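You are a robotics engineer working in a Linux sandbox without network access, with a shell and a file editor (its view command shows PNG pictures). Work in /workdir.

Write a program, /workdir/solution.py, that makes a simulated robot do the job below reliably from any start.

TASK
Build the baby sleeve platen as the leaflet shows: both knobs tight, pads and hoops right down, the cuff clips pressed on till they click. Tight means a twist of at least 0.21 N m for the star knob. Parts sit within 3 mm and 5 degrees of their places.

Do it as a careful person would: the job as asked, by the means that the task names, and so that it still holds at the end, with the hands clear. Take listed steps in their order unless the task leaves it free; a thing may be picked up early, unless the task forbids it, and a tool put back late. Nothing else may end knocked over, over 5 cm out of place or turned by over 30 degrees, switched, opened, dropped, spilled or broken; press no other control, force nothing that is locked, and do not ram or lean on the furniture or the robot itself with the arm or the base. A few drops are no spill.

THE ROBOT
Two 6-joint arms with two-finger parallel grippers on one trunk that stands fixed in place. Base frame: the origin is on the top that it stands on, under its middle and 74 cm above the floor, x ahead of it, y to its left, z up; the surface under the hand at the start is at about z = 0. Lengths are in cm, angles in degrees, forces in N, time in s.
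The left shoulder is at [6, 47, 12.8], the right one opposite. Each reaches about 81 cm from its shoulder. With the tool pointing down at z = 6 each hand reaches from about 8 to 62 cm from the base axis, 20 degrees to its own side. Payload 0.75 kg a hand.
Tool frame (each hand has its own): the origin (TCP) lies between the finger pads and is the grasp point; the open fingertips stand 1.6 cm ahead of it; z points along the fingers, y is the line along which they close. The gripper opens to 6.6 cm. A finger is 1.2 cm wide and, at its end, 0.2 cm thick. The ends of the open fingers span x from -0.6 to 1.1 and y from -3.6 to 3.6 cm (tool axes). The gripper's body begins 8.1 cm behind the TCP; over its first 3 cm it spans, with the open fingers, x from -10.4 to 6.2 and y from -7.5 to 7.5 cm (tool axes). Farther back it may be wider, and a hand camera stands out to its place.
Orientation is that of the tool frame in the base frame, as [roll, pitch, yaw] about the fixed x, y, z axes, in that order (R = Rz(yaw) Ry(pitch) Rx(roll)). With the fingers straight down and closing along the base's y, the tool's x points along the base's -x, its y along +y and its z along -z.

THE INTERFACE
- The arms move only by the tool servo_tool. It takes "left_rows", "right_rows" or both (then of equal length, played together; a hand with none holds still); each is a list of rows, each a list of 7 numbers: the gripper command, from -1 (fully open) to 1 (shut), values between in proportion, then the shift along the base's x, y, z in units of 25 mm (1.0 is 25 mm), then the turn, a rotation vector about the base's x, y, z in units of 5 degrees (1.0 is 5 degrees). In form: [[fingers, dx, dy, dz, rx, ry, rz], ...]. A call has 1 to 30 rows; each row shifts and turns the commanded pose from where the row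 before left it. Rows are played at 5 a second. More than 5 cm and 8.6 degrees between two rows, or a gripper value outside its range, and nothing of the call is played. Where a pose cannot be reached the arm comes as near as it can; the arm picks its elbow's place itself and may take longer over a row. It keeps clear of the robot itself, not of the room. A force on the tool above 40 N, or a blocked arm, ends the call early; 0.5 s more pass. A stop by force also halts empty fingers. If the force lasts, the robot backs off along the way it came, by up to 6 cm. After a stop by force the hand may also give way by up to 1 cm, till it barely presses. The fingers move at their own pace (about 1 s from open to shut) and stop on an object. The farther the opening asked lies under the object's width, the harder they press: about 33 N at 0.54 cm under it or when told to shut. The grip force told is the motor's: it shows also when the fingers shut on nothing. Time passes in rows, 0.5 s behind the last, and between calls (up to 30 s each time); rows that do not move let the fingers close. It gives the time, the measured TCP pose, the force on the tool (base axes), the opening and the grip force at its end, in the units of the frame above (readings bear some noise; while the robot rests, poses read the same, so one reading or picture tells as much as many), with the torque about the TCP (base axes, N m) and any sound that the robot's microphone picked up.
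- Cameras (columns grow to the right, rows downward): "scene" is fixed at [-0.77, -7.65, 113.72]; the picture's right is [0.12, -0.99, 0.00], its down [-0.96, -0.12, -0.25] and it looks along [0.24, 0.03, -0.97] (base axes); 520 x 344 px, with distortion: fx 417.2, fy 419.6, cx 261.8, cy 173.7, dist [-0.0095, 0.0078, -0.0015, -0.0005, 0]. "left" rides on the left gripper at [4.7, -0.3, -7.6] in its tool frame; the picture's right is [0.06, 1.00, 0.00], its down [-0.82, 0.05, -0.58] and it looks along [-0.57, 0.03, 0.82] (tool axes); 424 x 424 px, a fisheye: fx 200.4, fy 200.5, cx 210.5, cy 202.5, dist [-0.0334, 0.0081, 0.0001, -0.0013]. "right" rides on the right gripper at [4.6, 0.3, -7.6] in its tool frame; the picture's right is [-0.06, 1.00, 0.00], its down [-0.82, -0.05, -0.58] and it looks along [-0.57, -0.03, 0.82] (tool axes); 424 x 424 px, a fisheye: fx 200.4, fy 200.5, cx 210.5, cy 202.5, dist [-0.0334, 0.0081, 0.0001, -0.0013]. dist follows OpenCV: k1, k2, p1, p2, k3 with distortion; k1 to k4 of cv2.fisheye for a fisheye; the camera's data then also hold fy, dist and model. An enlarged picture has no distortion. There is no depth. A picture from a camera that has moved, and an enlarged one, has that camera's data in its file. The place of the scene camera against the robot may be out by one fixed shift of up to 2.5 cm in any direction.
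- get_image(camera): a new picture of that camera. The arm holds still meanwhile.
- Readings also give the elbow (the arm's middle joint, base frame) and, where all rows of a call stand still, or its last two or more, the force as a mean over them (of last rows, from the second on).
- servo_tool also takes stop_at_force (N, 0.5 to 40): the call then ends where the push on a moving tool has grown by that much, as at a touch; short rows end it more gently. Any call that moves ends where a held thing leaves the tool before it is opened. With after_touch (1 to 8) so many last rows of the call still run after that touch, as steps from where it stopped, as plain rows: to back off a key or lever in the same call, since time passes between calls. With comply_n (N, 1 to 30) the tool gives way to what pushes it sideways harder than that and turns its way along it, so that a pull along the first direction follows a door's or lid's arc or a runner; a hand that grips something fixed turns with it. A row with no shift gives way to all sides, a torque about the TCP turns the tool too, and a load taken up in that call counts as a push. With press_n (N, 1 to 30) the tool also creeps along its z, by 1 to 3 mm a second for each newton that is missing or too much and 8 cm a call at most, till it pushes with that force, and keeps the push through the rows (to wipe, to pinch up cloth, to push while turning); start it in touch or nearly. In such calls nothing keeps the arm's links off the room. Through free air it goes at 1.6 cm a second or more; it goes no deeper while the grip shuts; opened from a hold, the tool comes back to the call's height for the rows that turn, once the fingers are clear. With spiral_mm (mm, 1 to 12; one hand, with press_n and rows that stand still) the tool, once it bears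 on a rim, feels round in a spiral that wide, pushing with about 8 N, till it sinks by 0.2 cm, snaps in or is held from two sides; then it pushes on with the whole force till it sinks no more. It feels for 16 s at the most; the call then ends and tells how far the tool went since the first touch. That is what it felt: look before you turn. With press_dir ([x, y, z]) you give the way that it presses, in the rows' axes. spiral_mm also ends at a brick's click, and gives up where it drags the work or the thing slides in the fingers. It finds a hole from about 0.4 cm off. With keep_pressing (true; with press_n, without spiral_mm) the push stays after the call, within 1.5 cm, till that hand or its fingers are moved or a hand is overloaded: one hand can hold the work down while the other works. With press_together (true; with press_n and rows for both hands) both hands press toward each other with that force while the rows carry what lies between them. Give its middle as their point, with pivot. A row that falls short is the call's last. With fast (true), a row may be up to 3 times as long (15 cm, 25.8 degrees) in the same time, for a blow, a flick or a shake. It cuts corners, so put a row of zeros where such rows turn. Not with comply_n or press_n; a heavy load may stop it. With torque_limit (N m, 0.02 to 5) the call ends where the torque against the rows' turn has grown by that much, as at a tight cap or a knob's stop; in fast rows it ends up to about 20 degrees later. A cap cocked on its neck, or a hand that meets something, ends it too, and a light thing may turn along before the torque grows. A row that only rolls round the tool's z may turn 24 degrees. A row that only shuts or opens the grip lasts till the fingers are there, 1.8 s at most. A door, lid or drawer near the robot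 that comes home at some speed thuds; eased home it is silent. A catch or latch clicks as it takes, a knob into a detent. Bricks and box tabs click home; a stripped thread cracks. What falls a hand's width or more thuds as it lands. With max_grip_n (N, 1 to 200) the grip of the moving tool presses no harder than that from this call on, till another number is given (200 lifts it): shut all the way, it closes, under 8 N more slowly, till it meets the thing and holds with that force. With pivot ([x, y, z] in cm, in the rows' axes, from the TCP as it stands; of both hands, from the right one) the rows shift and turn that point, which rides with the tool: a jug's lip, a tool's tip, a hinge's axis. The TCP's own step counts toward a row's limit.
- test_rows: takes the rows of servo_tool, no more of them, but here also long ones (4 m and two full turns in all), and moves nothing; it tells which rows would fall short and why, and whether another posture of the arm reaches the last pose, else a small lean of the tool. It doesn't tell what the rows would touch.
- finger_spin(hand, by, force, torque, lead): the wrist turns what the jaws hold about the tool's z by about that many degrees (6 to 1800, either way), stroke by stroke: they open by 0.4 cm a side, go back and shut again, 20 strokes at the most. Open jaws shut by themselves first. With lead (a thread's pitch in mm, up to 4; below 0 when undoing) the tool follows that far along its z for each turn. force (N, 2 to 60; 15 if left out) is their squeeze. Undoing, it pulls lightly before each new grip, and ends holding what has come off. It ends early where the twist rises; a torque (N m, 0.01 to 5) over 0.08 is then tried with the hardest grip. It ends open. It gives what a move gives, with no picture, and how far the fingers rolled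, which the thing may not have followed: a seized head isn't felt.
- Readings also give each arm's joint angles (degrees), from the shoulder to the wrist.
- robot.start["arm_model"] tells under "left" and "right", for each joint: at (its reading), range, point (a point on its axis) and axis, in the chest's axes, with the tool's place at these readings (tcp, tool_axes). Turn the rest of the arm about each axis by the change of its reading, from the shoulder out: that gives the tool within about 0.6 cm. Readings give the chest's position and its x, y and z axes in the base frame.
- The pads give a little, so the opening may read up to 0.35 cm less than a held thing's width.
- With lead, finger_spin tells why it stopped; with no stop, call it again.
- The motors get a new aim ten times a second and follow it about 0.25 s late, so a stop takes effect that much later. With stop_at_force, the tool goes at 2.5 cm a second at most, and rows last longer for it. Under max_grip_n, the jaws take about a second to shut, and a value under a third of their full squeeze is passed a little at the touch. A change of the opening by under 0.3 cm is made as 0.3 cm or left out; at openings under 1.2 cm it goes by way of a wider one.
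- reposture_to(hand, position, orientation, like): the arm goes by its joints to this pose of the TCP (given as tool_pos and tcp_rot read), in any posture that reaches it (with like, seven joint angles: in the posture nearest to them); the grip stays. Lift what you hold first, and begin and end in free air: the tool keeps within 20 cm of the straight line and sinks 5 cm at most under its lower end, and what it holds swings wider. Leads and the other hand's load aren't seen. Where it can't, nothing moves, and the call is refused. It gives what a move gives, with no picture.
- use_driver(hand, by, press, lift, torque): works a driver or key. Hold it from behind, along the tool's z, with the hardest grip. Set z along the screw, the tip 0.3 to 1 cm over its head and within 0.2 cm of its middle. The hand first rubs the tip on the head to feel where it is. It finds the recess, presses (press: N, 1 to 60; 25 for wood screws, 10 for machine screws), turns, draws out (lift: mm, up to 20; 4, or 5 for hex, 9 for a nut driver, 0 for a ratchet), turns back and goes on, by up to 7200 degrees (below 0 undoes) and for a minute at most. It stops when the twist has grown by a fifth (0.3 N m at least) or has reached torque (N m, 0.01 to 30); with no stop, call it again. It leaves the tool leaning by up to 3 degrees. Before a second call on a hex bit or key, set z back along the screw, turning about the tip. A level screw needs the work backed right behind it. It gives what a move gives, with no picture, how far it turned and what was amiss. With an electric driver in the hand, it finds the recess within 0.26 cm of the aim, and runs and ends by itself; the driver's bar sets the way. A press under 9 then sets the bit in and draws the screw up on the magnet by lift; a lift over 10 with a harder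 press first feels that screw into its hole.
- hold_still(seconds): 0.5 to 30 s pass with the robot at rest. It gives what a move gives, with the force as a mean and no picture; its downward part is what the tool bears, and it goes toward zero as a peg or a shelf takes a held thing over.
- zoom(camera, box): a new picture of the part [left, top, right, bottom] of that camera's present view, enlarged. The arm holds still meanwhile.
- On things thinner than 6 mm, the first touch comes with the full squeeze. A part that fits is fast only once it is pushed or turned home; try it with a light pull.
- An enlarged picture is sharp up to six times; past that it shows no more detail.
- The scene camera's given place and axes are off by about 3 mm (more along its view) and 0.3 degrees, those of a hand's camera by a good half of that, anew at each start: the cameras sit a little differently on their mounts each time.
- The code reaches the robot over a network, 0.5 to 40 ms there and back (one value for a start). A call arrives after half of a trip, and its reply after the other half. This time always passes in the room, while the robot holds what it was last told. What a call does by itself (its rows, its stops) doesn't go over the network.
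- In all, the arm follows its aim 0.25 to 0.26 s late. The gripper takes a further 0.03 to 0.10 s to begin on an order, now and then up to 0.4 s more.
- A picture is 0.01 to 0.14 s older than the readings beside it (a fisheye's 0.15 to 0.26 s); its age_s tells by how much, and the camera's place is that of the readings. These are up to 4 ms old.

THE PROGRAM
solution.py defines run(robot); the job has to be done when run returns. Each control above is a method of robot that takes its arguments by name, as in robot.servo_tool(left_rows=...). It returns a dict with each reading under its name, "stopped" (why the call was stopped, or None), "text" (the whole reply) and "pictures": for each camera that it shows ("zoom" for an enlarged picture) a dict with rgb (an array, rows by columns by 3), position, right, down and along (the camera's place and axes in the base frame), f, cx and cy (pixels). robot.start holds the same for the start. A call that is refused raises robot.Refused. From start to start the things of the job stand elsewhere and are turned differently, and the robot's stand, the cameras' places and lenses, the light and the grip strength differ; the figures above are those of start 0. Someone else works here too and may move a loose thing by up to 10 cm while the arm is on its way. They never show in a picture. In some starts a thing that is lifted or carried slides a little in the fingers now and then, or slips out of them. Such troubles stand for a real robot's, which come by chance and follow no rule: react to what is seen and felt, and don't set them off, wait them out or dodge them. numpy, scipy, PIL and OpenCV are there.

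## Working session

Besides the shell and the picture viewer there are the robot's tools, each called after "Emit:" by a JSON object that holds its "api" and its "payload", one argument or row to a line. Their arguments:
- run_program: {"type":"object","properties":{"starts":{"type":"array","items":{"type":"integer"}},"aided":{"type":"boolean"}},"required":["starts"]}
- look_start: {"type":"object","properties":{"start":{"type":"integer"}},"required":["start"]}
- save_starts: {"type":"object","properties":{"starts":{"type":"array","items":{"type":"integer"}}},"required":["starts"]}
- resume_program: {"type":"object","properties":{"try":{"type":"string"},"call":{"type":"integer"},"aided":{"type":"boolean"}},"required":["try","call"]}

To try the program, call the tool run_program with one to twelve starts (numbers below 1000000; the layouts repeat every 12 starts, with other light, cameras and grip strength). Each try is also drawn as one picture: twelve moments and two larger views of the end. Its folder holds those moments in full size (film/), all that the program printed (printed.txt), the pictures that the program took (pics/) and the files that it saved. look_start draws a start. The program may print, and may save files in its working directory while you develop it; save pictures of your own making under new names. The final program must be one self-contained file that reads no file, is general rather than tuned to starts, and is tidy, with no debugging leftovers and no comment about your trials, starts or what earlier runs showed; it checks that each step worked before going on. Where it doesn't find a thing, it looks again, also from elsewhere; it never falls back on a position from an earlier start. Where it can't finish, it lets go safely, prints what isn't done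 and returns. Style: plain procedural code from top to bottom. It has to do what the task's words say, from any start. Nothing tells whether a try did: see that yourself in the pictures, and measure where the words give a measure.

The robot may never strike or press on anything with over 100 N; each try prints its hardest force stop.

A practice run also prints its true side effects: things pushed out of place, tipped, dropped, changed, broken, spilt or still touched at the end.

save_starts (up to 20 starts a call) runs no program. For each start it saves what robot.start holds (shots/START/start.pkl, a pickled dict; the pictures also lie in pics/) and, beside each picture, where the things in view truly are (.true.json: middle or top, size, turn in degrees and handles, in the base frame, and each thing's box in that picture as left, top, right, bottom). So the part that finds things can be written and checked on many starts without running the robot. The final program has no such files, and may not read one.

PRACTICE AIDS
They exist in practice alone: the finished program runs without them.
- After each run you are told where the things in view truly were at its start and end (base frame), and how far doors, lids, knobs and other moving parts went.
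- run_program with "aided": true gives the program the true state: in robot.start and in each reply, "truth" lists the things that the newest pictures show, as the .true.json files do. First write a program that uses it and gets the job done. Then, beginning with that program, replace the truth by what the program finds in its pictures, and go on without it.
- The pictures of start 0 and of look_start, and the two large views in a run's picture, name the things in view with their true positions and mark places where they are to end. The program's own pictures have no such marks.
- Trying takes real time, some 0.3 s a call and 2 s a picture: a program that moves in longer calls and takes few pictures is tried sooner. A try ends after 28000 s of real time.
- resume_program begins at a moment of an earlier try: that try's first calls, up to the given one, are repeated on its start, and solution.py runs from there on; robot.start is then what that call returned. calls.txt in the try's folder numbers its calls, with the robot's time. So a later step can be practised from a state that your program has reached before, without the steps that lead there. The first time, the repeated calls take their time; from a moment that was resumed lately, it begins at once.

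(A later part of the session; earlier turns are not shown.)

```bash
cd /workdir; cat src/60_plan*
```

```text
# ---------------------------------------------------------------- holds and seats

FINGERTIP = (0.36, 0, TIP)      # the middle between the fingertips, in the tool frame


def hold(width, point, yaw, pitch, cost=0.0, gape=2.0, lead=0.36, builds=True):
    """A way to take a part that is so wide: the tool's pose on it, with the fingertips' middle at the point.

    builds tells whether the part can be built in from this hold."""
    return dict(pose=pose(*point, yaw, pitch, 180) @ pose(-lead, 0, -TIP), width=width,
                gape=min(width + gape, OPEN), cost=cost, builds=builds)


def across(width, tip, places, ends=()):
    """Holds across a long part, with the fingertips so high: at places along it, and near its ends to move it."""
    return [hold(width, (x, 0, tip + 0.5 * np.sin(np.radians(abs(pitch)))), yaw, pitch, 0.7 * k + (pitch / 17) ** 2,
                 1.6, builds=x in places and abs(pitch) <= 30)
            for k, x in enumerate(places + ends) for yaw in (0, 180) for pitch in (0, 15, -15, 30, -30, 42, -42)]


def spare(holds, T, cost=0.0):
    """The steeper ones of these holds, moved by T on the part, and with a further cost."""
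    return [dict(way, pose=T @ way['pose'], cost=way['cost'] + cost) for way in holds if way['pose'][2, 2] < -0.9]


def clip_holds():
    """By the ends of the tab when it stands; and, to move it, by the ends of its body or tab at any slant."""
    holds = [hold(2.46, (0, 0, 1.8), yaw, pitch, abs(pitch) / 8) for yaw in (0, 180) for pitch in (0, 15, -15)]
    slants = list(itertools.product((0, 180), (45, -45, 52, -52, 38, -38, 90, -90, 70, -70, 110, -110, 0, 20, -20)))
    holds += [hold(5.2, apply(pose(0, 0, 0.8, yaw, pitch), (0, 0, -0.3)), yaw, pitch, 1.0, builds=False)
              for yaw, pitch in slants]
    for yaw, pitch in slants:
        sine = np.sin(np.radians(pitch))
        if 30 < abs(pitch) <= 90:
            tip = apply(pose(yaw=yaw), (-0.3 * sine, 0, 1.8 + 0.75 * sine ** 2))
            holds.append(hold(2.46, tip, yaw, pitch, 3.0, builds=False))
    return holds


def knob_holds():
    """From above; and at a steep slant, to stand it up when it has fallen over."""
    holds = [hold(2.8, (0, 0, 1.0), yaw, pitch, (pitch / 20) ** 2, lead=0, builds=pitch == 0)
             for yaw in range(0, 360, 72) for pitch in (0, 20, -20, 40, -40)]
    for yaw, pitch, way in itertools.product(range(0, 360, 24), (32, 48, 82, 128, 136), (1, -1)):
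        if pitch < 90 or yaw % 72 == 0:
            tip = apply(pose(0, 0, 1.5, yaw, pitch), (0, 0, -0.1 if pitch > 90 else -0.6))
            holds.append(hold(2.8, tip, yaw + 90 - 90 * way, way * pitch, 6.0, builds=False))
    return holds


def riser_holds():
    """As it stands, and as it lies when it has fallen over."""
    return across(2.8, 1.0, (2.0, -1.0), (4.5, -4.5)) + spare(across(3.0, 1.7, (), (0.0, 4.0, -4.0)), inv(ON_SIDE))


def leaning_holds(kind, places, high=None):
    """For a flat part that leans on something: by its upper edge, and across it with the fingertips so high."""
    *_, half, _, thickness = SHAPES[kind]['boxes'][0]
    edge = [dict(way, gape=thickness + 2.6) for way in across(thickness, 2 * half - 1.0, (), places)]
    holds = [way for side in (1, -1) for way in spare(edge, inv(pose(0, side * thickness / 2, half, roll=side * 90)))]
    return holds + (spare(across(2 * half, high, (), places), pose(), 10) if high else [])


HOLDS = dict(riser=riser_holds(), clip=clip_holds(), knob=knob_holds(),
             bed=across(4.0, 0.6, (-1.0, -4.0), (0.3, -5.0)) + leaning_holds('bed', (-1.0, -4.5, 2.5)),
             bar=across(2.4, 0.25, (0.0,), (4.0, -4.0)) + leaning_holds('bar', (0.0, 4.0, -4.0), 0.6),
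             pad=across(3.0, 0.48, (0.0,), (4.5, -4.5)) + leaning_holds('pad', (0.0, 4.5, -4.5)),
             hoop=across(5.8, 0.3, (0.0,), (4.5, -4.5)) + leaning_holds('hoop', (0.0, 4.5, -4.5), 0.8))


def pushes(x, top, gape):
    """Ways to press a built-in part down with the fingertips so far apart."""
    return [dict(hold(0, (x, 0, top), yaw, pitch, (pitch / 15) ** 2), gape=gape)
            for yaw in range(0, 360, 180 if gape else 45) for pitch in (0, 15, -15, 30, -30)]


FASTENINGS = dict(riser=pushes(5, RISER, 0), bed=pushes(8.4, BED, 0), bar=pushes(0, BAR, 0), pad=pushes(0, 0.9, 1.2),
                  hoop=pushes(0, 1.3, 4.9),
                  **{kind: [way for way in HOLDS[kind] if way['builds']] for kind in ('knob', 'clip')})


def rakes(kind, top, x, half):
    """Ways to draw a part along with the open fingertips behind a long side: straight, or round its far corner.

    The fingers turn the part when they are offset from its middle.  A rake has the tool's poses
    when it touches the part, at several slants, the run-up to them, and the arc of its pull."""
    ways, low = [], max(top - 1.1, 0.35)
    for inward, along in itertools.product((1, -1), (0, 1.8, 3.2, -1.8, -3.2)):
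        side = pose(x, -inward * half, 0, inward * 90)
        hull = apply(inv(side), SHAPES[kind]['hull'])
        pivot = apply(side, (hull[:, 0].max(), hull[:, 1].min() if along > 0 else hull[:, 1].max(), 0))
        touches = [side @ pose(-(top - low) * np.tan(np.radians(slant + 14)), along, low, pitch=slant)
                   @ pose(yaw=flip, roll=180) @ pose(0.13 if flip else -0.86, 0, -TIP)
                   for slant in (0, 15, 30, 42, 48) for flip in (0, 180)]
        ways.append(dict(touches=np.array(touches), direction=side[:3, 0], run_up=0.8, gape=OPEN, pivot=pivot,
                         radius=apply(inv(side), pivot)[1] - along if along else np.inf))
    return ways


def tows():
    """The same for the base, which is too heavy to rake: the fingers grip a pin, and the base trails behind it."""
    ways = []
    for (x, y, _), course in itertools.product(PINS, range(0, 360, 30)):
        direction = turn([0, 0, course])[:, 0]
        radius = (TRAIL ** 2 + x ** 2 + y ** 2) / np.cross((x, y, 0), direction)[2]
        touches = [pose(x, y, 3.7, yaw, pitch, 180) @ pose(-0.36)
                   for yaw in range(0, 360, 30) for pitch in (0, 20, -20, 40, -40)]
        ways.append(dict(touches=np.array(touches), direction=direction, run_up=0.0, gape=2.6, width=0.55,
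                         pivot=(x, y, 0) + radius * np.cross(UP, direction), radius=radius))
    return ways


def drags(width, tip, ends):
    """The same for a part that is gripped too near an end to be lifted: it slides straight along."""
    holds = across(width, tip, ends)
    return [dict(holds[0], touches=np.array([way['pose'] for way in holds]), direction=turn([0, 0, course])[:, 0],
                 run_up=0.0, radius=np.inf) for course in range(0, 360, 45)]


def raked(way, length):
    """A part's motion, in its own frame, when the fingers draw it so far."""
    if way['radius'] == np.inf:
        return pose(*way['direction'] * length)
    return pose(*way['pivot'], np.degrees(length / way['radius'])) @ pose(*-way['pivot'])


TRAIL = 7.5             # how far from its middle the base rubs on the table, on the whole
RAKES = dict(base=tows(), knob=[], clip=[],
             riser=rakes('riser', RISER, 0, 1.4) + drags(2.8, 1.0, (8, -8)),
             bed=rakes('bed', RIM, -2.5, 2.0) + drags(4.0, 0.6, (1.8, -10.5)),
             bar=rakes('bar', BAR, 0, 1.2), pad=rakes('pad', 0.9, 0, 1.5), hoop=rakes('hoop', 1.3, 0, 2.9))


def seat_rule(seats, on, entry, keys, stages, slack=0.5, lead=0.0):
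    """Where a kind goes (poses on the base) and what guides it there.

    Its guides take it at the keys (x, y on the part); it first meets them entry cm above
    its seat, lead cm along its length.  It is lowered to each of the stages (heights) in
    turn, and may then be slack cm too high."""
    return dict(seats=seats, on=on, entry=entry, keys=np.c_[keys, np.zeros(len(keys))], stages=stages, slack=slack,
                lead=(lead, 0, 0))


BED_X, DECK = STUD_X - BED_HOLE, PLATE + RISER
RULES = dict(
    riser=seat_rule([pose(STUD_X - 8, y, PLATE) for y in ROWS], 'base',
                    STUD_TOP - PLATE, [(8, 0), (1.7, 0)], (4.5, 3.1, 0), lead=8),
    bed=seat_rule([pose(BED_X, y, DECK) for y in ROWS], 'base',
                  STUD_TOP - DECK, [(BED_HOLE, 0), (5.3, 0)], (1.5, 0), lead=BED_HOLE),
    bar=seat_rule([pose(STUD_X, 0, DECK + BED, 90)], 'base',
                  STUD_TOP - DECK - BED, [(ROW_Y, 0), (-ROW_Y, 0)], (1.2, 0)),
    knob=seat_rule([pose(STUD_X, y, DECK + BED + BAR) for y in ROWS], 'base',
                   STUD_TOP - DECK - BED - BAR, [(0, 0)], (0.55,), 0.3),
    pad=seat_rule([pose(BED_X + POCKET_X, y, DECK + FLOOR) for y in ROWS], 'bed',
                  RIM - FLOOR, [(6, 0), (-6, 0)], (0.05,), 0.35),
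    hoop=seat_rule([pose(BED_X + POCKET_X, y, DECK + BED) for y in ROWS], 'bed',
                   RIM - BED + 0.3, [(7, 0), (-7, 0)], (0,)),
    clip=seat_rule([pose(BED_X + PEG_X, y, DECK + BED) for y in ROWS], 'bed',
                   RIM - BED, [(0, 1.8), (0, -1.8)], (0.4,)))
ORDER = list(RULES)
OVER = 8.0              # height of the hand over its work when it travels


def loose(kind):
    return [part for part in resting() if part['kind'] == kind and part['seat'] is None]


def built(kind):
    return [part for part in parts if part['kind'] == kind and part['seat'] is not None]


def finished(part):
    """Whether a built-in part is home, or has been tried often enough."""
    return part['home'] or part['tries'] >= 3


def free_seats(kind):
    return [seat for seat in RULES[kind]['seats'] if all(size(gap(seat, part['seat'])[:3]) > 2 for part in built(kind))]


def support_of(kind, seat, among=parts):
    supports = [part for part in among if part['kind'] == RULES[kind]['on'] and in_platen(part)]
    return min(supports, key=lambda part: 0 if part['seat'] is None else abs(part['seat'][1, 3] - seat[1, 3]))


def platen(site, steps):
    """The platen as it will stand at the site when so many kinds of part are built in."""
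    return [dict(kind='base', pose=site, seat=None)] + [dict(kind=kind, pose=site @ seat, seat=seat)
                                                        for kind in ORDER[:steps] for seat in RULES[kind]['seats']]


# ---------------------------------------------------------------- planning

setbacks = {}           # extra costs of the holds that have failed, by kind, hand and hold


def pose_costs(hand, poses, opening, solids, touched=NO_SOLIDS):
    """How awkward each tool pose is, with the way down to it; infinite where it can't be taken.

    Only the fingertips may come near the table and the touched solids."""
    q, over, balls = solve(hand, poses), solve(hand, pose(z=OVER) @ poses), gripper_balls(opening)
    free = np.minimum(leeway(hand, q), leeway(hand, over))
    lowest = (poses[:, 2, :3] @ balls[balls[:, 3] == 0, :3].T).min(1) + poses[:, 2, 3]
    good = (free > 0.4) & (poses[:, 2, 2] < -0.55) & (lowest > 0.08)
    costs = np.full(len(poses), np.inf)
    if good.any():
        room = np.min([clearance(hand, q[good], solids, balls, table=False),
                       clearance(hand, over[good], solids, balls) - 1,
                       clearance(hand, q[good], touched, balls[balls[:, 3] > 0.2])], 0)
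        stretch = np.linalg.norm(poses[good, :3, 3] - arms[hand]['shoulder'], axis=1)
        awkward = 3 * ramp(room, 1.5, 0) + 4 * ramp(free[good], 8, 0) ** 2 + stretch / 25
        costs[good] = np.where(room > 0.2, awkward, np.inf)
    return costs


def hold_costs(kind, poses, solids, touched=NO_SOLIDS, building=False):
    """Costs of holding a part at each of the poses: an array by pose, hand and hold."""
    poses = np.reshape(poses, (-1, 4, 4))
    costs = np.full((len(poses), 2, len(HOLDS[kind])), np.inf)
    for (i, hand), (k, way) in itertools.product(enumerate(HANDS), enumerate(HOLDS[kind])):
        if len(poses) and (way['builds'] or not building):
            costs[:, i, k] = (pose_costs(hand, poses @ way['pose'], way['gape'], solids, touched)
                              + way['cost'] * (1 if building else 0.3) + setbacks.get((kind, hand, k), 0))
    return costs


def fixed_solids(*but):
    return np.concatenate([solids_of(resting(*but)), trunk_solids()])


def taking_costs(part):
    """Costs of taking a loose part where it lies: an array by hand and hold.  A camera under the hand sees it badly."""
    beneath = list(filter(in_platen, resting())) if perched(part) else []
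    camera_side = np.array([(part['pose'] @ way['pose'])[2, 0] for way in HOLDS[part['kind']]])
    costs = hold_costs(part['kind'], part['pose'], fixed_solids(part, *beneath), solids_of(beneath))[0]
    return costs + 3 * ramp(camera_side, -0.45, -0.75)


def seat_costs(part, seat, site):
    """Costs of building a part in at a seat: an array by the seat's equal poses, hand and hold."""
    kind = part['kind']
    standing = platen(site, ORDER.index(kind))
    support = support_of(kind, seat, standing)
    others = [other_part for other_part in standing if other_part is not support] + built(kind)
    others += [other_part for other_part in resting() if other_part['kind'] == 'leaflet']
    poses = alike(kind, raised(site @ seat, RULES[kind]['stages'][-1]))
    solids = np.concatenate([solids_of(others), trunk_solids()])
    return hold_costs(kind, poses, solids, solids_of([support]), building=True)


def building_costs(part, site):
    """Costs of building a part in at the best of its free seats: an array by hand and hold."""
    return np.min([seat_costs(part, seat, site).min(0) for seat in free_seats(part['kind'])], 0)


def hulls_at(kind, poses):
    return np.einsum('...hi,pi->...ph', poses[..., :3, :3], SHAPES[kind]['hull']) + poses[..., None, :3, 3]


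def footprint(site):
    """The room over the table that the finished platen takes, and that the base passes on its way there."""
    return np.array([placed(block(-16.5, 10.75, -7.7, 7.7, -1, 8), site),
                     placed(block(-10.75, 10.75, -7.5, 7.5, -1, 8), the('base')['pose'])])


def neighbours(part, solids, reach):
    """The other loose parts that come within so many cm of the solids."""
    return [near for kind in ORDER for near in loose(kind)
            if near is not part and distances(hulls_at(kind, near['pose']), solids).min() < reach]


def lane(part):
    """The room that a part takes; if it lies close to the robot, with the way along which it can be drawn out."""
    lengths = range(0, 13 if apply(part['pose'], middle(part['kind']))[0] < 13 else 1, 3)
    return np.concatenate([solids_of([part], pose(length)) for length in lengths])


def landings(kind, T):
    """The poses in which a part that is taken at T can be let go.

    Upright, as it lay, or on an edge from which it falls upright."""
    if kind in ('knob', 'clip'):
        return [pose(), *(alike(kind, SHAPES[kind]['rests'][1]) if lean(T) > 45 else ())]
    if abs(T[2, 1]) < (0.7 if kind == 'riser' else 0.55):
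        return [pose()]
    side, half = np.sign(T[2, 1]), SHAPES[kind]['boxes'][0, 3]
    tipped = pose(0, -side * half, roll=side * (36 if kind == 'riser' else 52)) @ pose(0, side * half)
    return [tipped] if kind == 'riser' else [tipped, pose()]


def free_places(part, site):
    """A spread of poses at which a part can be put down, away from other parts and the platen's site."""
    kind, shape = part['kind'], SHAPES[part['kind']]
    solids = np.concatenate([*map(lane, resting(part)), trunk_solids(), placed(footprint(site), pose(), 1.5)])
    spots = lattice((15, 51, -48, 48, 0, 0), 3)
    rests = landings(kind, part['pose'])
    turns = np.array([pose(yaw=yaw) @ rest @ pose(*-middle(kind) * (1, 1, 0))
                      for rest in rests for yaw in range(0, 360 // (shape['symmetry'] if len(rests) == 1 else 1), 30)])
    poses = np.array([pose(*spot) for spot in spots])[:, None] @ turns
    room = np.array([np.minimum(distances(hull, solids), inside_sides(hull) - 2).min(-1)
                     for hull in hulls_at(kind, poses)])
    liking = room.clip(max=5) - np.abs(spots[:, :1] - 32) / 30
    chosen = []
    for x, y in itertools.product((21, 33, 45), range(-42, 43, 12)):
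        near = np.nonzero((np.abs(spots[:, :2] - (x, y)) <= 6).all(1))[0]
        chosen += [poses[near[s], t] for t, s in enumerate(liking[near].argmax(0)) if room[near[s], t] > 1.2]
    return np.reshape(chosen, (-1, 4, 4))


def cheapest(plans):
    return min(plans, key=lambda plan: plan['cost'], default=dict(cost=np.inf))


def best_carry(part, total, targets, final):
    """The cheapest of the carries, whose costs are given by target, hand and hold."""
    k, i, j = np.unravel_index(total.argmin(), total.shape)
    return dict(cost=total.min(), part=part, hand=HANDS[i], hold=j, target=targets[k], final=final)


def plan_direct(part, seat, site):
    """The carry that takes a part straight to a seat."""
    return best_carry(part, taking_costs(part) + seat_costs(part, seat, site), alike(part['kind'], seat), True)


def plan_staged(part, site):
    """The carry to a place on the table from which the part gets to a seat best."""
    kind, places, taking = part['kind'], free_places(part, site), taking_costs(part)
    if not len(places) or taking.min() == np.inf:
        return dict(cost=np.inf)
    solids = np.concatenate([fixed_solids(part), solids_of(platen(site, ORDER.index(kind) + 1))])
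    there, fallen = hold_costs(kind, places, solids), np.array([laid(kind, place) for place in places])
    again = there if np.allclose(fallen, places, atol=0.01) else hold_costs(kind, fallen, solids)
    onward = building_costs(part, site)
    for _ in range(3):
        from_place = np.minimum((again + onward).min((1, 2)) + 8, 100)
        by_place = there + from_place[:, None, None]
        onward = np.minimum(onward, by_place.min(0))
    return best_carry(part, taking + by_place, places, False)


def plan_rake(part, judge, solids):
    """The best way to draw a part along the table past the solids; judge gives the costs of an array of its poses."""
    kind, T, lengths, plans = part['kind'], part['pose'], np.array([1.5, 2.5, 3.5, 4.5, 6, 7.5, 9, 11, 13]), []
    ends = np.reshape([T @ raked(way, length) for way in RAKES[kind] for length in lengths], (-1, 4, 4))
    verdicts = judge(ends).reshape(-1, len(lengths))
    choices = zip(RAKES[kind], ends.reshape(-1, len(lengths), 4, 4), verdicts)
    for (way, ends, verdict), hand in itertools.product(choices, HANDS):
        starts = T @ pose(*-way['run_up'] * way['direction']) @ way['touches']
        first = pose_costs(hand, starts, way['gape'], solids, solids_of([part])) + 4 * (1 + starts[:, 2, 2])
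        if first.min() == np.inf or verdict.min() == np.inf:
            continue
        hulls = hulls_at(kind, np.array([T, *ends]))
        room, to_trunk = distances(hulls, solids).min(-1), distances(hulls, trunk_solids()).min(-1)
        grazing = ramp(np.minimum.accumulate(room[1:]), min(0.6, room[0] - 0.4), -1.0)
        clear = (grazing < 1) & (np.minimum.accumulate(to_trunk[1:]) > min(0.6, to_trunk[0] - 0.4))
        finishes = (ends[:, None] @ way['touches']).reshape(-1, 4, 4)
        last = pose_costs(hand, finishes, way['gape'], solids).reshape(len(ends), -1)
        outcome = np.where(clear, verdict + 2 * ramp(room[1:], 2.5, 0.5) + 8 * grazing + lengths / 6, np.inf)
        total = first + 0.3 * np.maximum.accumulate(last) + outcome[:, None] + (way['radius'] != np.inf)
        k, j = np.unravel_index(total.argmin(), total.shape)
        plans.append(dict(cost=total.min() + setbacks.get((kind, hand, 'rake'), 0), part=part, hand=hand, hold='rake',
                          rake=way, touch=way['touches'][j], length=lengths[k], target=ends[k]))
    return cheapest(plans)


def plan_fetch(part, site):
    """A move that gets a loose part out of the way, or to where it can be built in from, or that makes room for it."""
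    kind, solids = part['kind'], fixed_solids(part)
    plan = plan_staged(part, site)
    if plan['cost'] < np.inf:
        return plan

    def within_reach(poses):
        gain = poses[:, 0, 3] - part['pose'][0, 3]
        return np.minimum(hold_costs(kind, poses, solids).min((1, 2)), np.where(gain > 1, 40 - gain, np.inf))

    def ready(poses):
        clear = distances(hulls_at(kind, poses), footprint(site)).min(-1) > 1.2
        return np.where(clear, (hold_costs(kind, poses, solids) + building_costs(part, site)).min((1, 2)), np.inf)
    plan = plan_rake(part, within_reach if taking_costs(part).min() == np.inf else ready, solids)
    if plan['cost'] < np.inf:
        return plan
    return cheapest(plan_staged(near, site) for near in neighbours(part, lane(part), 4) if near['moves'] < 2)


def site_costs(sites):
    """For each of an array of poses of the base, the cost of its most awkward seat, and of beds near the trunk."""
    costs = []
    for kind in ORDER:
        for seat in RULES[kind]['seats']:
            goals = sites[:, None] @ np.array(alike(kind, seat))
            costs.append(hold_costs(kind, goals, trunk_solids(), building=True).reshape(len(sites), -1).min(1))
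    room = distances(hulls_at('bed', sites[:, None] @ np.array(RULES['bed']['seats'])), trunk_solids()).min((1, 2))
    return np.max(costs, 0) + np.where(room > 1.0, 4 * ramp(room, 2.5, 1.0), np.inf)


def plan_site():
    """The move that the base needs for all its seats to be within reach, or None."""
    base = the('base')
    present = site_costs(base['pose'][None])[0]
    print('  site', round(present, 1))  # dev
    if present < 7.5:
        return None

    def judge(sites):
        gain = sites[:, 0, 3] - base['pose'][0, 3]
        return np.minimum(2 * site_costs(sites), np.where(gain > 1, 60 - gain, np.inf))
    plan = plan_rake(base, judge, trunk_solids())
    return plan if plan['cost'] < 2 * present + 5 else None


def in_the_way(part, site):
    """Whether a loose part lies where the platen will be, or would be hard to take beside it."""
    kind, base = part['kind'], the('base')
    room = distances(hulls_at(kind, part['pose']), footprint(site)).min()
    if room > 8:
        return False
    solids = np.concatenate([fixed_solids(part, base), solids_of([dict(base, pose=site)])])
    alone, beside = (hold_costs(kind, part['pose'], np.concatenate([solids, more])).min()
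                     for more in (NO_SOLIDS, solids_of(platen(site, ORDER.index(kind) + 1))))
    return beside > alone + 4 or (room < 0.8 and (kind != 'riser' or site is not base['pose']))


def preparations():
    """Moves to make while the base is bare: clear its site, draw it there, and fetch what can't be gripped."""
    siting = plan_site()
    site = the('base')['pose'] if siting is None else siting['target']
    everything = [part for kind in ORDER for part in loose(kind)]
    yield from (plan_fetch(part, site) for part in everything if in_the_way(part, site))
    if siting:
        yield siting
    yield from (plan_fetch(part, site) for part in everything if taking_costs(part).min() == np.inf)


def plan_fastening(part):
    """The best way to press or screw a built-in part home."""
    kind, plans = part['kind'], []
    beneath = [p for p in filter(in_platen, resting())
               if p['seat'] is None or abs(p['seat'][1, 3] - part['seat'][1, 3]) < 6]
    solids, touched = fixed_solids(*beneath), solids_of(beneath)
    for hand, (k, way) in itertools.product(HANDS, enumerate(FASTENINGS[kind])):
        cost = pose_costs(hand, (part['pose'] @ way['pose'])[None], way['gape'], solids, touched)[0]
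        cost += way['cost'] + setbacks.get((kind, hand, ('fasten', k)), 0)
        plans.append(dict(cost=cost, part=part, hand=hand, hold=('fasten', k), way=way))
    return cheapest(plans)


def plan_move(kind):
    """The next move, when it is the turn of this kind."""
    site = the('base')['pose']
    for part in (part for some in ORDER for part in loose(some) if perched(part)):
        plan = cheapest(plan_direct(part, seat, site) for seat in free_seats(kind) if part['kind'] == kind)
        plan = plan if plan['cost'] < np.inf else plan_fetch(part, site)
        if plan['cost'] < np.inf:
            return plan
    for part in built(kind):
        if not finished(part):
            return plan_fastening(part)
    for plan in () if built('riser') else preparations():
        if plan['cost'] < np.inf and plan['part']['moves'] < 6:
            return plan
    plans = [plan_direct(part, seat, site) for part in loose(kind) for seat in free_seats(kind)]
    costs = np.minimum([plan['cost'] for plan in plans], 50)
    print('  plan', kind, costs.round(1))  # dev
    if costs.min(initial=50) < 50:
        return plans[np.argmin(costs + 0.9 * costs[::-1] * (len(costs) == 4))]
    return cheapest(plan_fetch(part, site) for part in loose(kind))
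```

```bash
cd /workdir; cat src/70_act* src/80_job*
```

```text
# ---------------------------------------------------------------- taking and putting down

def key_points(part, T):
    return apply(T, np.vstack([middle(part['kind']), RULES[part['kind']]['keys']]))


def holding(hand):
    load = arms[hand]['load']
    return load is not None and abs(now[hand + '_grip_width'] - load['width']) < 0.6


def check_load(hand, pics):
    kind = arms[hand]['load']['kind']
    if not holding(hand):
        raise Trouble('the %s slipped out of the fingers' % kind)
    if not measure_load(hand, pics):
        raise Trouble("can't make out the %s in the fingers" % kind)


def load_points(hand):
    part = arms[hand]['load']
    return key_points(part, tool(hand) @ part['grip'])


def rise(robot, hand, height):
    """Lift the tool straight up; where it can't go so, by the shoulder alone."""
    goal = raised(tool(hand), height)
    if leeway(hand, solve(hand, goal)) > -2:
        stopped = shift(robot, hand, goal)
    else:
        angle = np.degrees(height / size((goal[:3, 3] - arms[hand]['shoulder'])[:2]))
        stopped = drive(robot, hand, [joints(hand) - [0, angle, 0, 0, 0, 0]], 2.0)
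    if stopped:
        raise Trouble(stopped)


def close_in(robot, hand, part, S, opening):
    """Bring the fingers down to the pose S on a part, looking on the way.  Gives the part's pose as seen."""
    kind = part['kind']
    set_fingers(robot, hand, opening)
    travel(robot, hand, solve(hand, raised(part['pose'] @ S, OVER)))
    top = apply(part['pose'], SHAPES[kind]['hull'])[:, 2].max()
    hover = top + 1.2 - apply(part['pose'] @ S, FINGERTIP)[2]
    for stage in range(3):
        view = look(robot, hand, [apply(part['pose'], middle(kind))])
        seen = measure(hand, view, part, afresh=stage == 0)
        if seen is None and not in_platen(part):
            seen = find_again(view, part)
        elif seen is None and (view['platen'] is None or kind == 'base'):
            raise Displaced('the platen is not where it was')
        elif seen is None:
            part.update(dict(tries=part['tries'] + 1) if part['fast'] else dict(seat=None, pose=None))
        if seen is None:
            raise Trouble('the %s is not where it was' % kind)
        if stage == 0:
            steer(robot, hand, raised(seen @ S, hover), FINGERTIP, 0.15)
        elif stage == 1:
            steer(robot, hand, seen @ S, FINGERTIP, 0.08, stop_at_force=20)
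    print('  closed in', gap(seen @ S, tool(hand)).round(2))  # dev
    if size(gap(seen @ S, tool(hand))[:3]) > 0.55:
        raise Trouble("the hand can't get to the %s" % kind)
    return seen


def rake(robot, hand, plan):
    """Draw a part along the table.  It has to be looked for afterwards, and so has whatever it may push."""
    part, way, touch = plan['part'], plan['rake'], plan['touch']
    behind = pose(*-way['run_up'] * way['direction']) @ touch
    seen = close_in(robot, hand, part, behind, way['gape'])
    for pushed in [part, *neighbours(part, placed(SHAPES[part['kind']]['solids'], plan['target']), 0.5)]:
        pushed['pose'] = None
    if not way['run_up'] and abs(set_fingers(robot, hand, 0) - way['width']) > 0.3:
        raise Trouble('the fingers missed the %s' % part['kind'])
    for length in [*np.linspace(0, plan['length'], int(plan['length']) + 2), plan['length']]:
        station, drag = seen @ raked(way, length), np.multiply(now[hand + '_wrist_force'], (1, 1, 0))
        if size(drag) > 30 or drive(robot, hand, [solve(hand, station @ touch)], 0.6, force=-drag):
            raise Trouble("the %s won't slide" % part['kind'])
        print('  raked', gap(station @ touch, tool(hand)).round(2), now[hand + '_wrist_force'], now[hand + '_grip_width'])  # dev
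    if way['run_up']:
        shift(robot, hand, station @ behind)
    else:
        drive(robot, hand, [joints(hand)])
        set_fingers(robot, hand, way['gape'])
    rise(robot, hand, OVER)


def grasp(robot, hand, part, way, seen):
    """Shut the fingers on a part that is seen between them.  They centre it and square it up."""
    x, _, z, _, pitch, _ = gap(np.eye(4), inv(tool(hand)) @ seen @ way['pose'])
    grip = pose(x, 0, z, pitch=pitch) @ inv(way['pose'])
    part.update({'grip': grip, 'gripped': grip, 'first grip': grip, 'width': way['width']})
    width = set_fingers(robot, hand, 0)
    print('  width', width, now[hand + '_finger_force'])  # dev
    if abs(width - way['width']) > 0.5:
        raise Trouble('the fingers missed the %s' % part['kind'])


def pick(robot, hand, part, way):
    """Take a loose part by this hold, and lift it."""
    grasp(robot, hand, part, way, close_in(robot, hand, part, way['pose'], way['gape']))
    other_width = abs(now[hand + '_grip_width'] + 0.03 - way['width']) > 0.11
    if part['kind'] == 'riser' and part['source'] is not None and other_width:
        part['pose'] = rolled_over(part, part['pose']) if way['width'] < RISER else part['pose'] @ inv(ON_SIDE)
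        raise Trouble('the riser lies another way round')
    arms[hand]['load'], part['source'] = part, part['pose'][:3, 3]
    rise(robot, hand, OVER)
    if way['builds']:
        check_load(hand, photograph(robot, hand, load_points(hand)))


def let_go(robot, hand):
    """Open the fingers a little, and lift them clear; if one is under the part, draw them out first."""
    set_fingers(robot, hand, now[hand + '_grip_width'] + 1.0)
    arms[hand]['load'] = None
    if abs(tool(hand)[2, 1]) > 0.5:
        shift(robot, hand, tool(hand) @ pose(z=-3), 0.6)
    rise(robot, hand, 5)
    set_fingers(robot, hand, OPEN)


def lower(robot, hand, goal, limit=7.0, step=0.9, wobble=0.0):
    """Take the tool down to the goal in short steps, or till it bears on something."""
    for _ in range(int(gap(goal, tool(hand))[2] / step) + 4):
        left = gap(goal, tool(hand))[2]
        if left < 0.08:
            break
        stopped = shift(robot, hand, raised(goal, max(left - step, -0.05)), 0.05 if wobble else 0.5, touch=3.5,
                        wobble=wobble, rest=0)
        print('    lower', gap(goal, tool(hand)).round(2), now[hand + '_wrist_force'], stopped)  # dev
        if stopped or push(hand) > limit:
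            break


def press(robot, hand, force):
    """Push straight down with the fingertips from where they bear, and ease off again.  Tells whether it clicked."""
    clicked = False
    for share in (0.35, 0.55, 0.7, 0.85, 1, 1):
        if share > 0.6 or force > 15:
            drive(robot, hand, [joints(hand)], 0.2, force=(0, 0, -share * force), rest=2)
            print('    press', tool(hand)[:3, 3].round(2), end='')  # dev
            show(hand)  # dev
            if clicked:
                break
            clicked = 'snap' in now['text'] or 'click' in now['text']
    drive(robot, hand, [joints(hand)], 0.2, force=(0, 0, -0.5), rest=2)
    return clicked or 'snap' in now['text']


def put_down(robot, hand, place):
    """Set what the hand holds down on the table.  A part that has tipped in the fingers tips back as it lands."""
    part = arms[hand]['load']
    travel(robot, hand, solve(hand, raised(place @ inv(part['first grip']), OVER)))
    view = look(robot, hand, load_points(hand))
    if not holding(hand):
        raise Trouble('the %s slipped out of the fingers' % part['kind'])
    level = measure_load(hand, view['pics']) and size(gap(part['grip'], part['first grip'])[3:]) < 8
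    goal = view['left_over'] @ place @ inv(part['grip' if level else 'first grip'])
    steer(robot, hand, raised(goal, 1.0), within=0.3)
    lower(robot, hand, raised(goal, -0.6), 8, 0.4)
    part['pose'] = place if place is part['pose'] else laid(part['kind'], place)
    let_go(robot, hand)


# ---------------------------------------------------------------- building in

FINE = (0.3, 0.15, 0.08, 0.05)
GRAZE = 0.2             # edges that pass so near to something are taken to be hidden
PRESSES = dict(hoop=12, clip=30)        # N; the other parts get 6
TWIST = 0.36            # N m as read, with the wrist's own friction in it
LEAST_TWIST = 0.31      # will do where the fingers keep slipping on the knob
NUDGES = ((0, 0), (0, 0), (0.18, 0), (-0.18, 0), (0, 0.18), (0, -0.18))      # where to try when a part won't go on


def guides(kind, T):
    return apply(raised(T, RULES[kind]['entry']), RULES[kind]['keys'])


def best_view(hand, kind, seat, near, tried):
    """The tool pose beside near, and away from the tried ones, from which the camera sees the seat's guides best."""
    support = support_of(kind, seat)
    shape, T = SHAPES[support['kind']], seat_pose(kind, seat)
    solids = placed(solids_of(resting(support)), pose(), GRAZE)
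    poses = np.array([pose(*turn([0, 0, heading(T)]) @ step) @ near for step in lattice((-6, 6, -6, 6, 0, 3), 3)])
    q = solve(hand, poses)
    poses = poses[(leeway(hand, q) > 1) & (clearance(hand, q, obstacles(hand), tool_balls(hand)) > 1.5)]
    costs = []
    for P in poses:
        pic = dict(arms[hand]['lens'])
        stamp(hand, [pic], P)
        blockers = np.concatenate([pic['robot'], solids, load_solids(hand, P),
                                   placed(shape['solids'], support['pose'], -0.03)])
        _, points, uv, normal = seen_edges(pic, shape, support['pose'], blockers)
        variance = 0
        for guide in guides(kind, T):
            rows = edge_rows(pic, points, uv, normal, guide)[1]
            information = np.linalg.inv(spread(0.3, 0.3, 0.2, 0.5, 0.5, 1.5)) + rows.T @ rows / 3
            variance += np.trace(np.linalg.inv(information)[:2, :2])
        repeats = sum(size(gap(P, before)[:3]) < 2 for before in tried)
        costs.append(variance / len(RULES[kind]['keys']) + (0.007 * size(gap(near, P)[:3])) ** 2 + 0.01 * repeats)
    print('  view', len(poses) and (gap(near, poses[np.argmin(costs)])[:2].round(1), np.sqrt(min(costs)).round(2)))  # dev
    return poses[np.argmin(costs)] if costs else near


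def fit_seat(hand, pics, some, known, expected, doubt, reaches):
    """A seat's pose as these parts of the platen show it, and its covariance; as expected if they don't."""
    blockers = np.concatenate([placed(solids_of(resting(*some)), expected @ inv(known), GRAZE),
                               load_solids(hand, tool(hand))])
    bodies = bodies_of(some, known) if len(some) > 1 else [(group_of(some, known), np.zeros((6, 6)))]
    seen, found, share, count, _ = fit_bodies(pics, bodies, expected, doubt, blockers, reaches)
    record('support', hand, pics, [(group_of(some, known), seen)], blockers)  # dev
    print('  support', len(some), gap(expected, seen).round(2), round(share, 2), count, np.sqrt(np.diag(found)).round(2))  # dev
    return (seen, found) if share > 0.5 and count > 25 else (expected, doubt)


def seat_in_view(hand, view, kind, seat, *but):
    """A seat's pose in a view that shows the platen, and its covariance: by the whole platen, then by its guides."""
    known = seat_pose(kind, seat)
    seen, doubt = fit_seat(hand, view['pics'], list(filter(in_platen, resting(*but))), known, view['platen'] @ known,
                           spread(0.2, 0.2, 0.15, 0.5, 0.5, 0.8), FINE[:3])
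    play = spread(0.06, 0.15 if RULES[kind]['on'] == 'bed' else 0.06, 0.04, 0.2, 0.2, 0.5, axes=seen)
    return fit_seat(hand, view['pics'], [support_of(kind, seat)], known, seen, doubt + play,
                    FINE if RULES[kind]['on'] == 'bed' else FINE[1:])


def sight_seat(robot, hand, kind, seat, tried):
    """Look at a seat from where it shows best.  Gives its pose as seen, and the covariance."""
    part = arms[hand]['load']
    for _ in range(3):
        known = seat_pose(kind, seat)
        tried.append(best_view(hand, kind, seat, raised(known, RULES[kind]['entry'] + 3.5) @ inv(part['grip']), tried))
        travel(robot, hand, solve(hand, tried[-1]))
        view = look(robot, hand, [*guides(kind, known), *load_points(hand)])
        check_load(hand, view['pics'])
        if view['platen'] is not None:
            return seat_in_view(hand, view, kind, seat)
    raise Displaced("can't make out the seat of the %s" % kind)


def sight_again(robot, hand, seat, seen, doubt):
    """Look at the held part and its seat once more, after a short move.  Gives the seat's pose and covariance."""
    part = arms[hand]['load']
    kind = part['kind']
    pics = photograph(robot, hand, [*guides(kind, seen), *load_points(hand)])
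    check_load(hand, pics)
    doubt = doubt + spread(0.04, 0.04, 0.04, 0.1, 0.1, 0.1)
    return fit_seat(hand, pics, [support_of(kind, seat)], seat_pose(kind, seat), seen, doubt, FINE[1:])


def misfit(kind, state):
    """For a part's pose on its seat, how far its keys lie beside their guides at most, and how high."""
    keys = RULES[kind]['keys']
    off = apply(state, keys) - keys
    print('  state', off.round(2).tolist(), gap(np.eye(4), state)[3:].round(1))  # dev
    return np.linalg.norm(off[:, :2], axis=1).max(), off[:, 2].max()


def on_guides(kind, state):
    """Whether a part with this pose on its seat has been taken by its guides."""
    beside, above = misfit(kind, state)
    return beside < 0.4 and above < 0.6 * RULES[kind]['entry'] + 0.6 * (kind in ('knob', 'clip'))


def slide_on(robot, hand, seat):
    """Lower the held part onto its guides."""
    part = arms[hand]['load']
    kind = part['kind']
    rule, tried = RULES[kind], []
    for nudge in NUDGES:
        seen, doubt = sight_seat(robot, hand, kind, seat, tried)
        steer(robot, hand, raised(seen, rule['entry'] + 1.3) @ inv(part['grip']), within=0.3)
        seen, doubt = sight_again(robot, hand, seat, seen, 2 * doubt)
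        aim, lead = seen @ pose(*nudge), apply(part['grip'], rule['lead'])
        steer(robot, hand, raised(aim, rule['entry'] + 0.3) @ inv(part['grip']), lead, 0.1)
        drive(robot, hand, [trimmed(hand, raised(aim, rule['entry'] - 0.22) @ inv(part['grip']), lead)], 0.005,
              touch=3.5, wobble=0.22)
        print('    entered', (apply(tool(hand), lead) - apply(raised(aim, rule['entry']), rule['lead'])).round(2), now[hand + '_wrist_force'])  # dev
        unsettle(0.1)
        for height in rule['stages']:
            lower(robot, hand, raised(aim, height) @ inv(part['grip']), wobble=0.16)
            seen, doubt = sight_again(robot, hand, seat, seen, doubt)
            beside, above = misfit(kind, inv(seen) @ tool(hand) @ part['grip'])
            if beside > 0.45 or above > height + rule['slack']:
                break
        else:
            return
        rise(robot, hand, rule['entry'] + 2 - min(above, rule['entry']))
    raise Trouble("the %s won't go onto its seat" % kind)


def both_sides(hand, T):
    """Joints for two looks at a thing at T, from either side of where the hand is."""
    for side in (1, -1):
        steps = side * np.array([(0, 5, 0), (3, 4, 0), (-3, 4, 0), (0, 3, 0), (4, 0, 0), (0, 0, 0)])
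        q = solve(hand, np.array([pose(*T[:3, :3] @ step) @ tool(hand) for step in steps]))
        good = (leeway(hand, q) > 1) & (clearance(hand, q, obstacles(hand), tool_balls(hand)) > 1.5)
        yield q[np.r_[good[:-1], True].argmax()]


def inspect(robot, hand, part):
    """Look at a built-in part from two sides.  Tells whether it is right down.

    If it is off its guides, it counts as loose."""
    kind, seat, pics = part['kind'], part['seat'], []
    for q in list(both_sides(hand, part['pose'])):
        travel(robot, hand, q)
        view = look(robot, hand, key_points(part, part['pose']))
        if view['platen'] is not None:
            onto_seat = inv(seat_in_view(hand, view, kind, seat, part)[0])
            pics += [carried_over(pic, onto_seat) for pic in view['pics']]
    if not pics:
        raise Displaced('the platen is not where it was')
    known = seat_pose(kind, seat)
    state, share = fit_part(pics, kind, inv(known) @ part['pose'], spread(0.3, 0.3, 0.4, 3, 3, 10),
                            solids_of(resting(part), inv(known)))
    record('inspect', hand, pics, [([(kind, pose())], state)], solids_of(resting(part), inv(known)))  # dev
    if share < 0.5:
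        return False
    beside, above = misfit(kind, state)
    if not part['fast'] and not on_guides(kind, state):
        part.update(seat=None, pose=known @ state)
    elif kind == 'knob':
        part['seat'] = seat @ pose(yaw=heading(state))
    return beside < 0.25 and above < (0.3 if kind == 'knob' else 0.18)


def free_roll(hand):
    """The least and the greatest roll of the wrist that the tool can go to from where it is."""
    q = np.tile(joints(hand), (57, 1))
    q[:, 5] = np.linspace(-168, 168, len(q))
    solids = fixed_solids(*filter(in_platen, parts))
    blocked = q[clearance(hand, q, solids, gripper_balls(4.0)) < 1, 5] - joints(hand)[5]
    return (max(joints(hand)[5] + blocked[blocked < 0].max(initial=-999) + 6, -168),
            min(joints(hand)[5] + blocked[blocked > 0].min(initial=999) - 6, 168))


def stroke(robot, hand, greatest):
    """Turn the gripped knob till the wrist has this roll.  Tells whether it began to bind on the way."""
    stopped = roll(robot, hand, max(greatest - joints(hand)[5], 0), 5, torque_limit=0.16)
    print('  stroke', joints(hand)[5].round(), tool(hand)[:3, 3].round(2), now[hand + '_wrist_force'], now[hand + '_ft_torque'], bool(stopped))  # dev
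    if stopped and 'torque' not in stopped:
        raise Displaced(stopped)
    return bool(stopped)


def tighten(robot, hand):
    """Turn a knob that binds on in small steps.  Gives the greatest twist that it has borne."""
    twists, most = [0, 0], 0
    while len(twists) < 26 and most < TWIST:
        if roll(robot, hand, 0.9, 1, rest=2):
            raise Displaced(now['stopped'])
        twists.append(now[hand + '_ft_torque'][2])
        most = max(most, np.mean(twists[-3:]))
    print('  twists', twists, round(most, 3))  # dev
    return most


def regrip(robot, hand, part, least):
    """Let go of the knob, turn the wrist back towards this roll, and grip the knob anew."""
    way, knob = HOLDS['knob'][0], tool(hand) @ part['grip']
    set_fingers(robot, hand, 4.2)
    if roll(robot, hand, -72 * ((joints(hand)[5] - least - 20) // 72), 15):
        raise Displaced(now['stopped'])
    knob = min(alike('knob', knob), key=lambda S: size(gap(S @ way['pose'], tool(hand))[3:]))
    pics = photograph(robot, hand, [apply(knob, middle('knob'))])
    seen, share = fit_part(pics, 'knob', knob, spread(0.3, 0.3, 0.1, 1, 1, 10), NO_SOLIDS)
    record('knob', hand, pics, [([('knob', pose())], seen)])  # dev
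    print('  knob', gap(knob, seen).round(2), round(share, 2), seen[:3, 3].round(2))  # dev
    truths(robot, hand, 'knob')  # dev
    if share < 0.5:
        raise Trouble("can't make out the knob on its stud")
    steer(robot, hand, pose(*seen[:3, 3], heading(seen)) @ way['pose'], within=0.1)
    grasp(robot, hand, part, way, seen)


def screw_down(robot, hand, part):
    """Turn a knob that is gripped on its stud down, stroke by stroke, and then tight with a new grip."""
    binds = False
    wanted = TWIST
    for _ in range(24):
        least, greatest = free_roll(hand)
        drive(robot, hand, [joints(hand)], 0.2, force=(0, 0, -8), rest=0)
        twist = tighten(robot, hand) if binds else 0
        binds = twist > 0.16 if binds else stroke(robot, hand, greatest)
        drive(robot, hand, [joints(hand)], 0.2, force=(0, 0, -0.5))
        unsettle(0.15)
        if twist >= wanted:
            return
        if twist:
            wanted = max(wanted - 0.02, LEAST_TWIST)
        regrip(robot, hand, part, least)
    raise Trouble("the knob won't get tight")


def drive_home(robot, hand, part):
    """Screw or press home a built-in part that the fingers hold or bear on; then let go, and look at it."""
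    kind = part['kind']
    part['tries'] += 1
    unsettle(0.15)
    if kind == 'knob':
        screw_down(robot, hand, part)
        part['fast'] = True
    else:
        part['fast'] |= press(robot, hand, PRESSES.get(kind, 6)) and kind == 'clip'
    let_go(robot, hand)
    part['home'] = inspect(robot, hand, part) and (part['fast'] or kind != 'clip')
    truths(robot, hand, part['kind'])  # dev


def build_in(robot, hand, seat):
    """Put the held part on its seat, and drive it home."""
    part = arms[hand]['load']
    slide_on(robot, hand, seat)
    part.update(seat=seat, pose=seat_pose(part['kind'], seat), sway=0.0, home=False, tries=0)
    arms[hand]['load'] = None
    checkpoint(part['kind'] + ' on', hand=hand)  # dev
    drive_home(robot, hand, part)


def fasten(robot, hand, part, way):
    """Go to a built-in part that isn't home yet, and drive it home."""
    if way['width']:
        grasp(robot, hand, part, way, close_in(robot, hand, part, way['pose'], way['gape']))
    else:
        seen = close_in(robot, hand, part, pose(z=0.4) @ way['pose'], way['gape'])
        lower(robot, hand, raised(seen @ way['pose'], -0.2), step=0.3)
    drive_home(robot, hand, part)


# ---------------------------------------------------------------- the job

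KIT = dict(base=1, leaflet=1, bed=2, hoop=2, riser=2, bar=1, pad=2, knob=2, clip=2)
PATIENCE = 30           # so many steps may go wrong before the job is given up
STEPS = 70              # and so many may be taken in all


def set_up(robot):
    now.update(robot.start)
    parts[:] = [dict(kind=kind, pose=None, seat=None, sway=0.0, fast=False, home=False, tries=0, moves=0, source=None)
                for kind, count in KIT.items() for _ in range(count)]
    scene.update(eye=np.array(now['pictures']['scene']['position']), lift=None, sides=[-53.0, 53.0])
    gains.clear()
    setbacks.clear()
    forget_errors()
    for hand in HANDS:
        set_up_arm(hand)
    find_sides(balanced(now['pictures']['scene'], white_gains(now['pictures']['scene']['rgb'])))


def carry_out(robot, plan):
    hand, part = plan['hand'], plan['part']
    print('PLAN', part['kind'], hand, plan['hold'], plan.get('final'), plan.get('target', pose())[:3, 3].round(1), round(plan['cost'], 1), 't', now['t'])  # dev
    make_ready(robot, hand)
    arms[hand]['busy'] = True
    part['moves'] += 1
    if 'rake' in plan:
        rake(robot, hand, plan)
    elif 'way' in plan:
        fasten(robot, hand, part, plan['way'])
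    else:
        pick(robot, hand, part, HOLDS[part['kind']][plan['hold']])
        checkpoint(part['kind'] + ' held', hand=hand, target=plan['target'])  # dev
        if plan['final']:
            build_in(robot, hand, plan['target'])
        else:
            put_down(robot, hand, plan['target'])
    arms[hand]['busy'] = False


def draw_back(robot):
    """Lift a hand whose step went wrong off the work.  It keeps a loose part that it still holds."""
    for hand in HANDS:
        part = arms[hand]['load']
        if part is not None and not holding(hand):
            part.update(pose=None, seat=None)
        if arms[hand]['busy'] and (part is None or part['pose'] is None or in_platen(part)):
            let_go(robot, hand)
        elif arms[hand]['busy']:
            rise(robot, hand, max(OVER - apply(tool(hand) @ part['grip'], SHAPES[part['kind']]['hull'])[:, 2].min(), 2))
        arms[hand]['busy'] = False


def empty_hands(robot):
    """Put down what the hands hold: where it is easiest, or else where it came from."""
    for hand in HANDS:
        part = arms[hand]['load']
        if part is not None:
            arms[hand]['busy'] = True
            places = [part['pose'], *free_places(part, the('base')['pose'])]
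            poses = np.array(places) @ inv(part['first grip'])
            costs = pose_costs(hand, poses, round(part['width'] + 1, 1), fixed_solids(part))
            costs[0] += 20 * perched(part)
            costs += np.linalg.norm(poses[:, :3, 3] - tool(hand)[:3, 3], axis=1) / 8
            put_down(robot, hand, places[np.argmin(costs)])
            arms[hand]['busy'] = False


def next_kind():
    return next((kind for kind in ORDER if free_seats(kind) or not all(map(finished, built(kind)))), None)


def take_stock(robot, lacking):
    """Look for parts if more than lacking are missing, or one that is needed now; then empty the hands."""
    kind = next_kind()
    if len(missing()) > lacking or (free_seats(kind) and not loose(kind)) or the('base')['pose'] is None:
        search(robot)
    if the('base')['pose'] is None:
        raise Trouble("can't find the base")
    for hand in HANDS:
        if not arms[hand]['calibrated']:
            make_ready(robot, hand)
    empty_hands(robot)


def doubt_perch(part):
    """A part on the platen that the fingers failed to get may have been mistaken: it has to be looked for anew."""
    if part['pose'] is not None and not carried(part) and not in_platen(part) and perched(part):
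        part['pose'] = None


def work(robot):
    """Take step after step.  After one that went wrong, look again and plan anew."""
    troubles, lacking, displaced = 0, 0, False
    for _ in range(STEPS):
        plan, kind = None, next_kind()
        if kind is None or troubles >= PATIENCE:
            return
        try:
            checkpoint(kind)  # dev
            draw_back(robot)
            if displaced:
                displaced = False
                for hand in HANDS:
                    park(robot, hand)
                move_platen(None)
            take_stock(robot, lacking)
            lacking = len(missing())
            plan = plan_move(kind)
            if plan['cost'] == np.inf:
                raise Trouble("can't find a way to go on with the %s" % kind)
            carry_out(robot, plan)
        except (Trouble, robot.Refused) as trouble:
            print('Trying again:', trouble)
            truths(robot, '', plan['part']['kind'] if plan and 'part' in plan else '')  # dev
            displaced = isinstance(trouble, Displaced)
            troubles += 1 if plan is None or plan['cost'] < np.inf else 5
            if plan and plan['cost'] < np.inf:
                key = plan['part']['kind'], plan['hand'], plan['hold']
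                setbacks[key] = 2 * setbacks.get(key, 0) + 1
                doubt_perch(plan['part'])


def stand_clear(robot):
    """Put down what is still held, and draw both arms in."""
    for step in (draw_back, empty_hands, draw_back, *[functools.partial(park, hand=hand) for hand in HANDS]):
        try:
            step(robot)
        except (Trouble, robot.Refused) as trouble:
            print('While clearing the hands:', trouble)


def run(robot):
    set_up(robot)
    work(robot)
    stand_clear(robot)
    for kind in ORDER:
        left = len(RULES[kind]['seats']) - sum(part['home'] for part in built(kind))
        if left:
            print('Not done: %d of the %ss, not built in or not seen to be home' % (left, kind))
```

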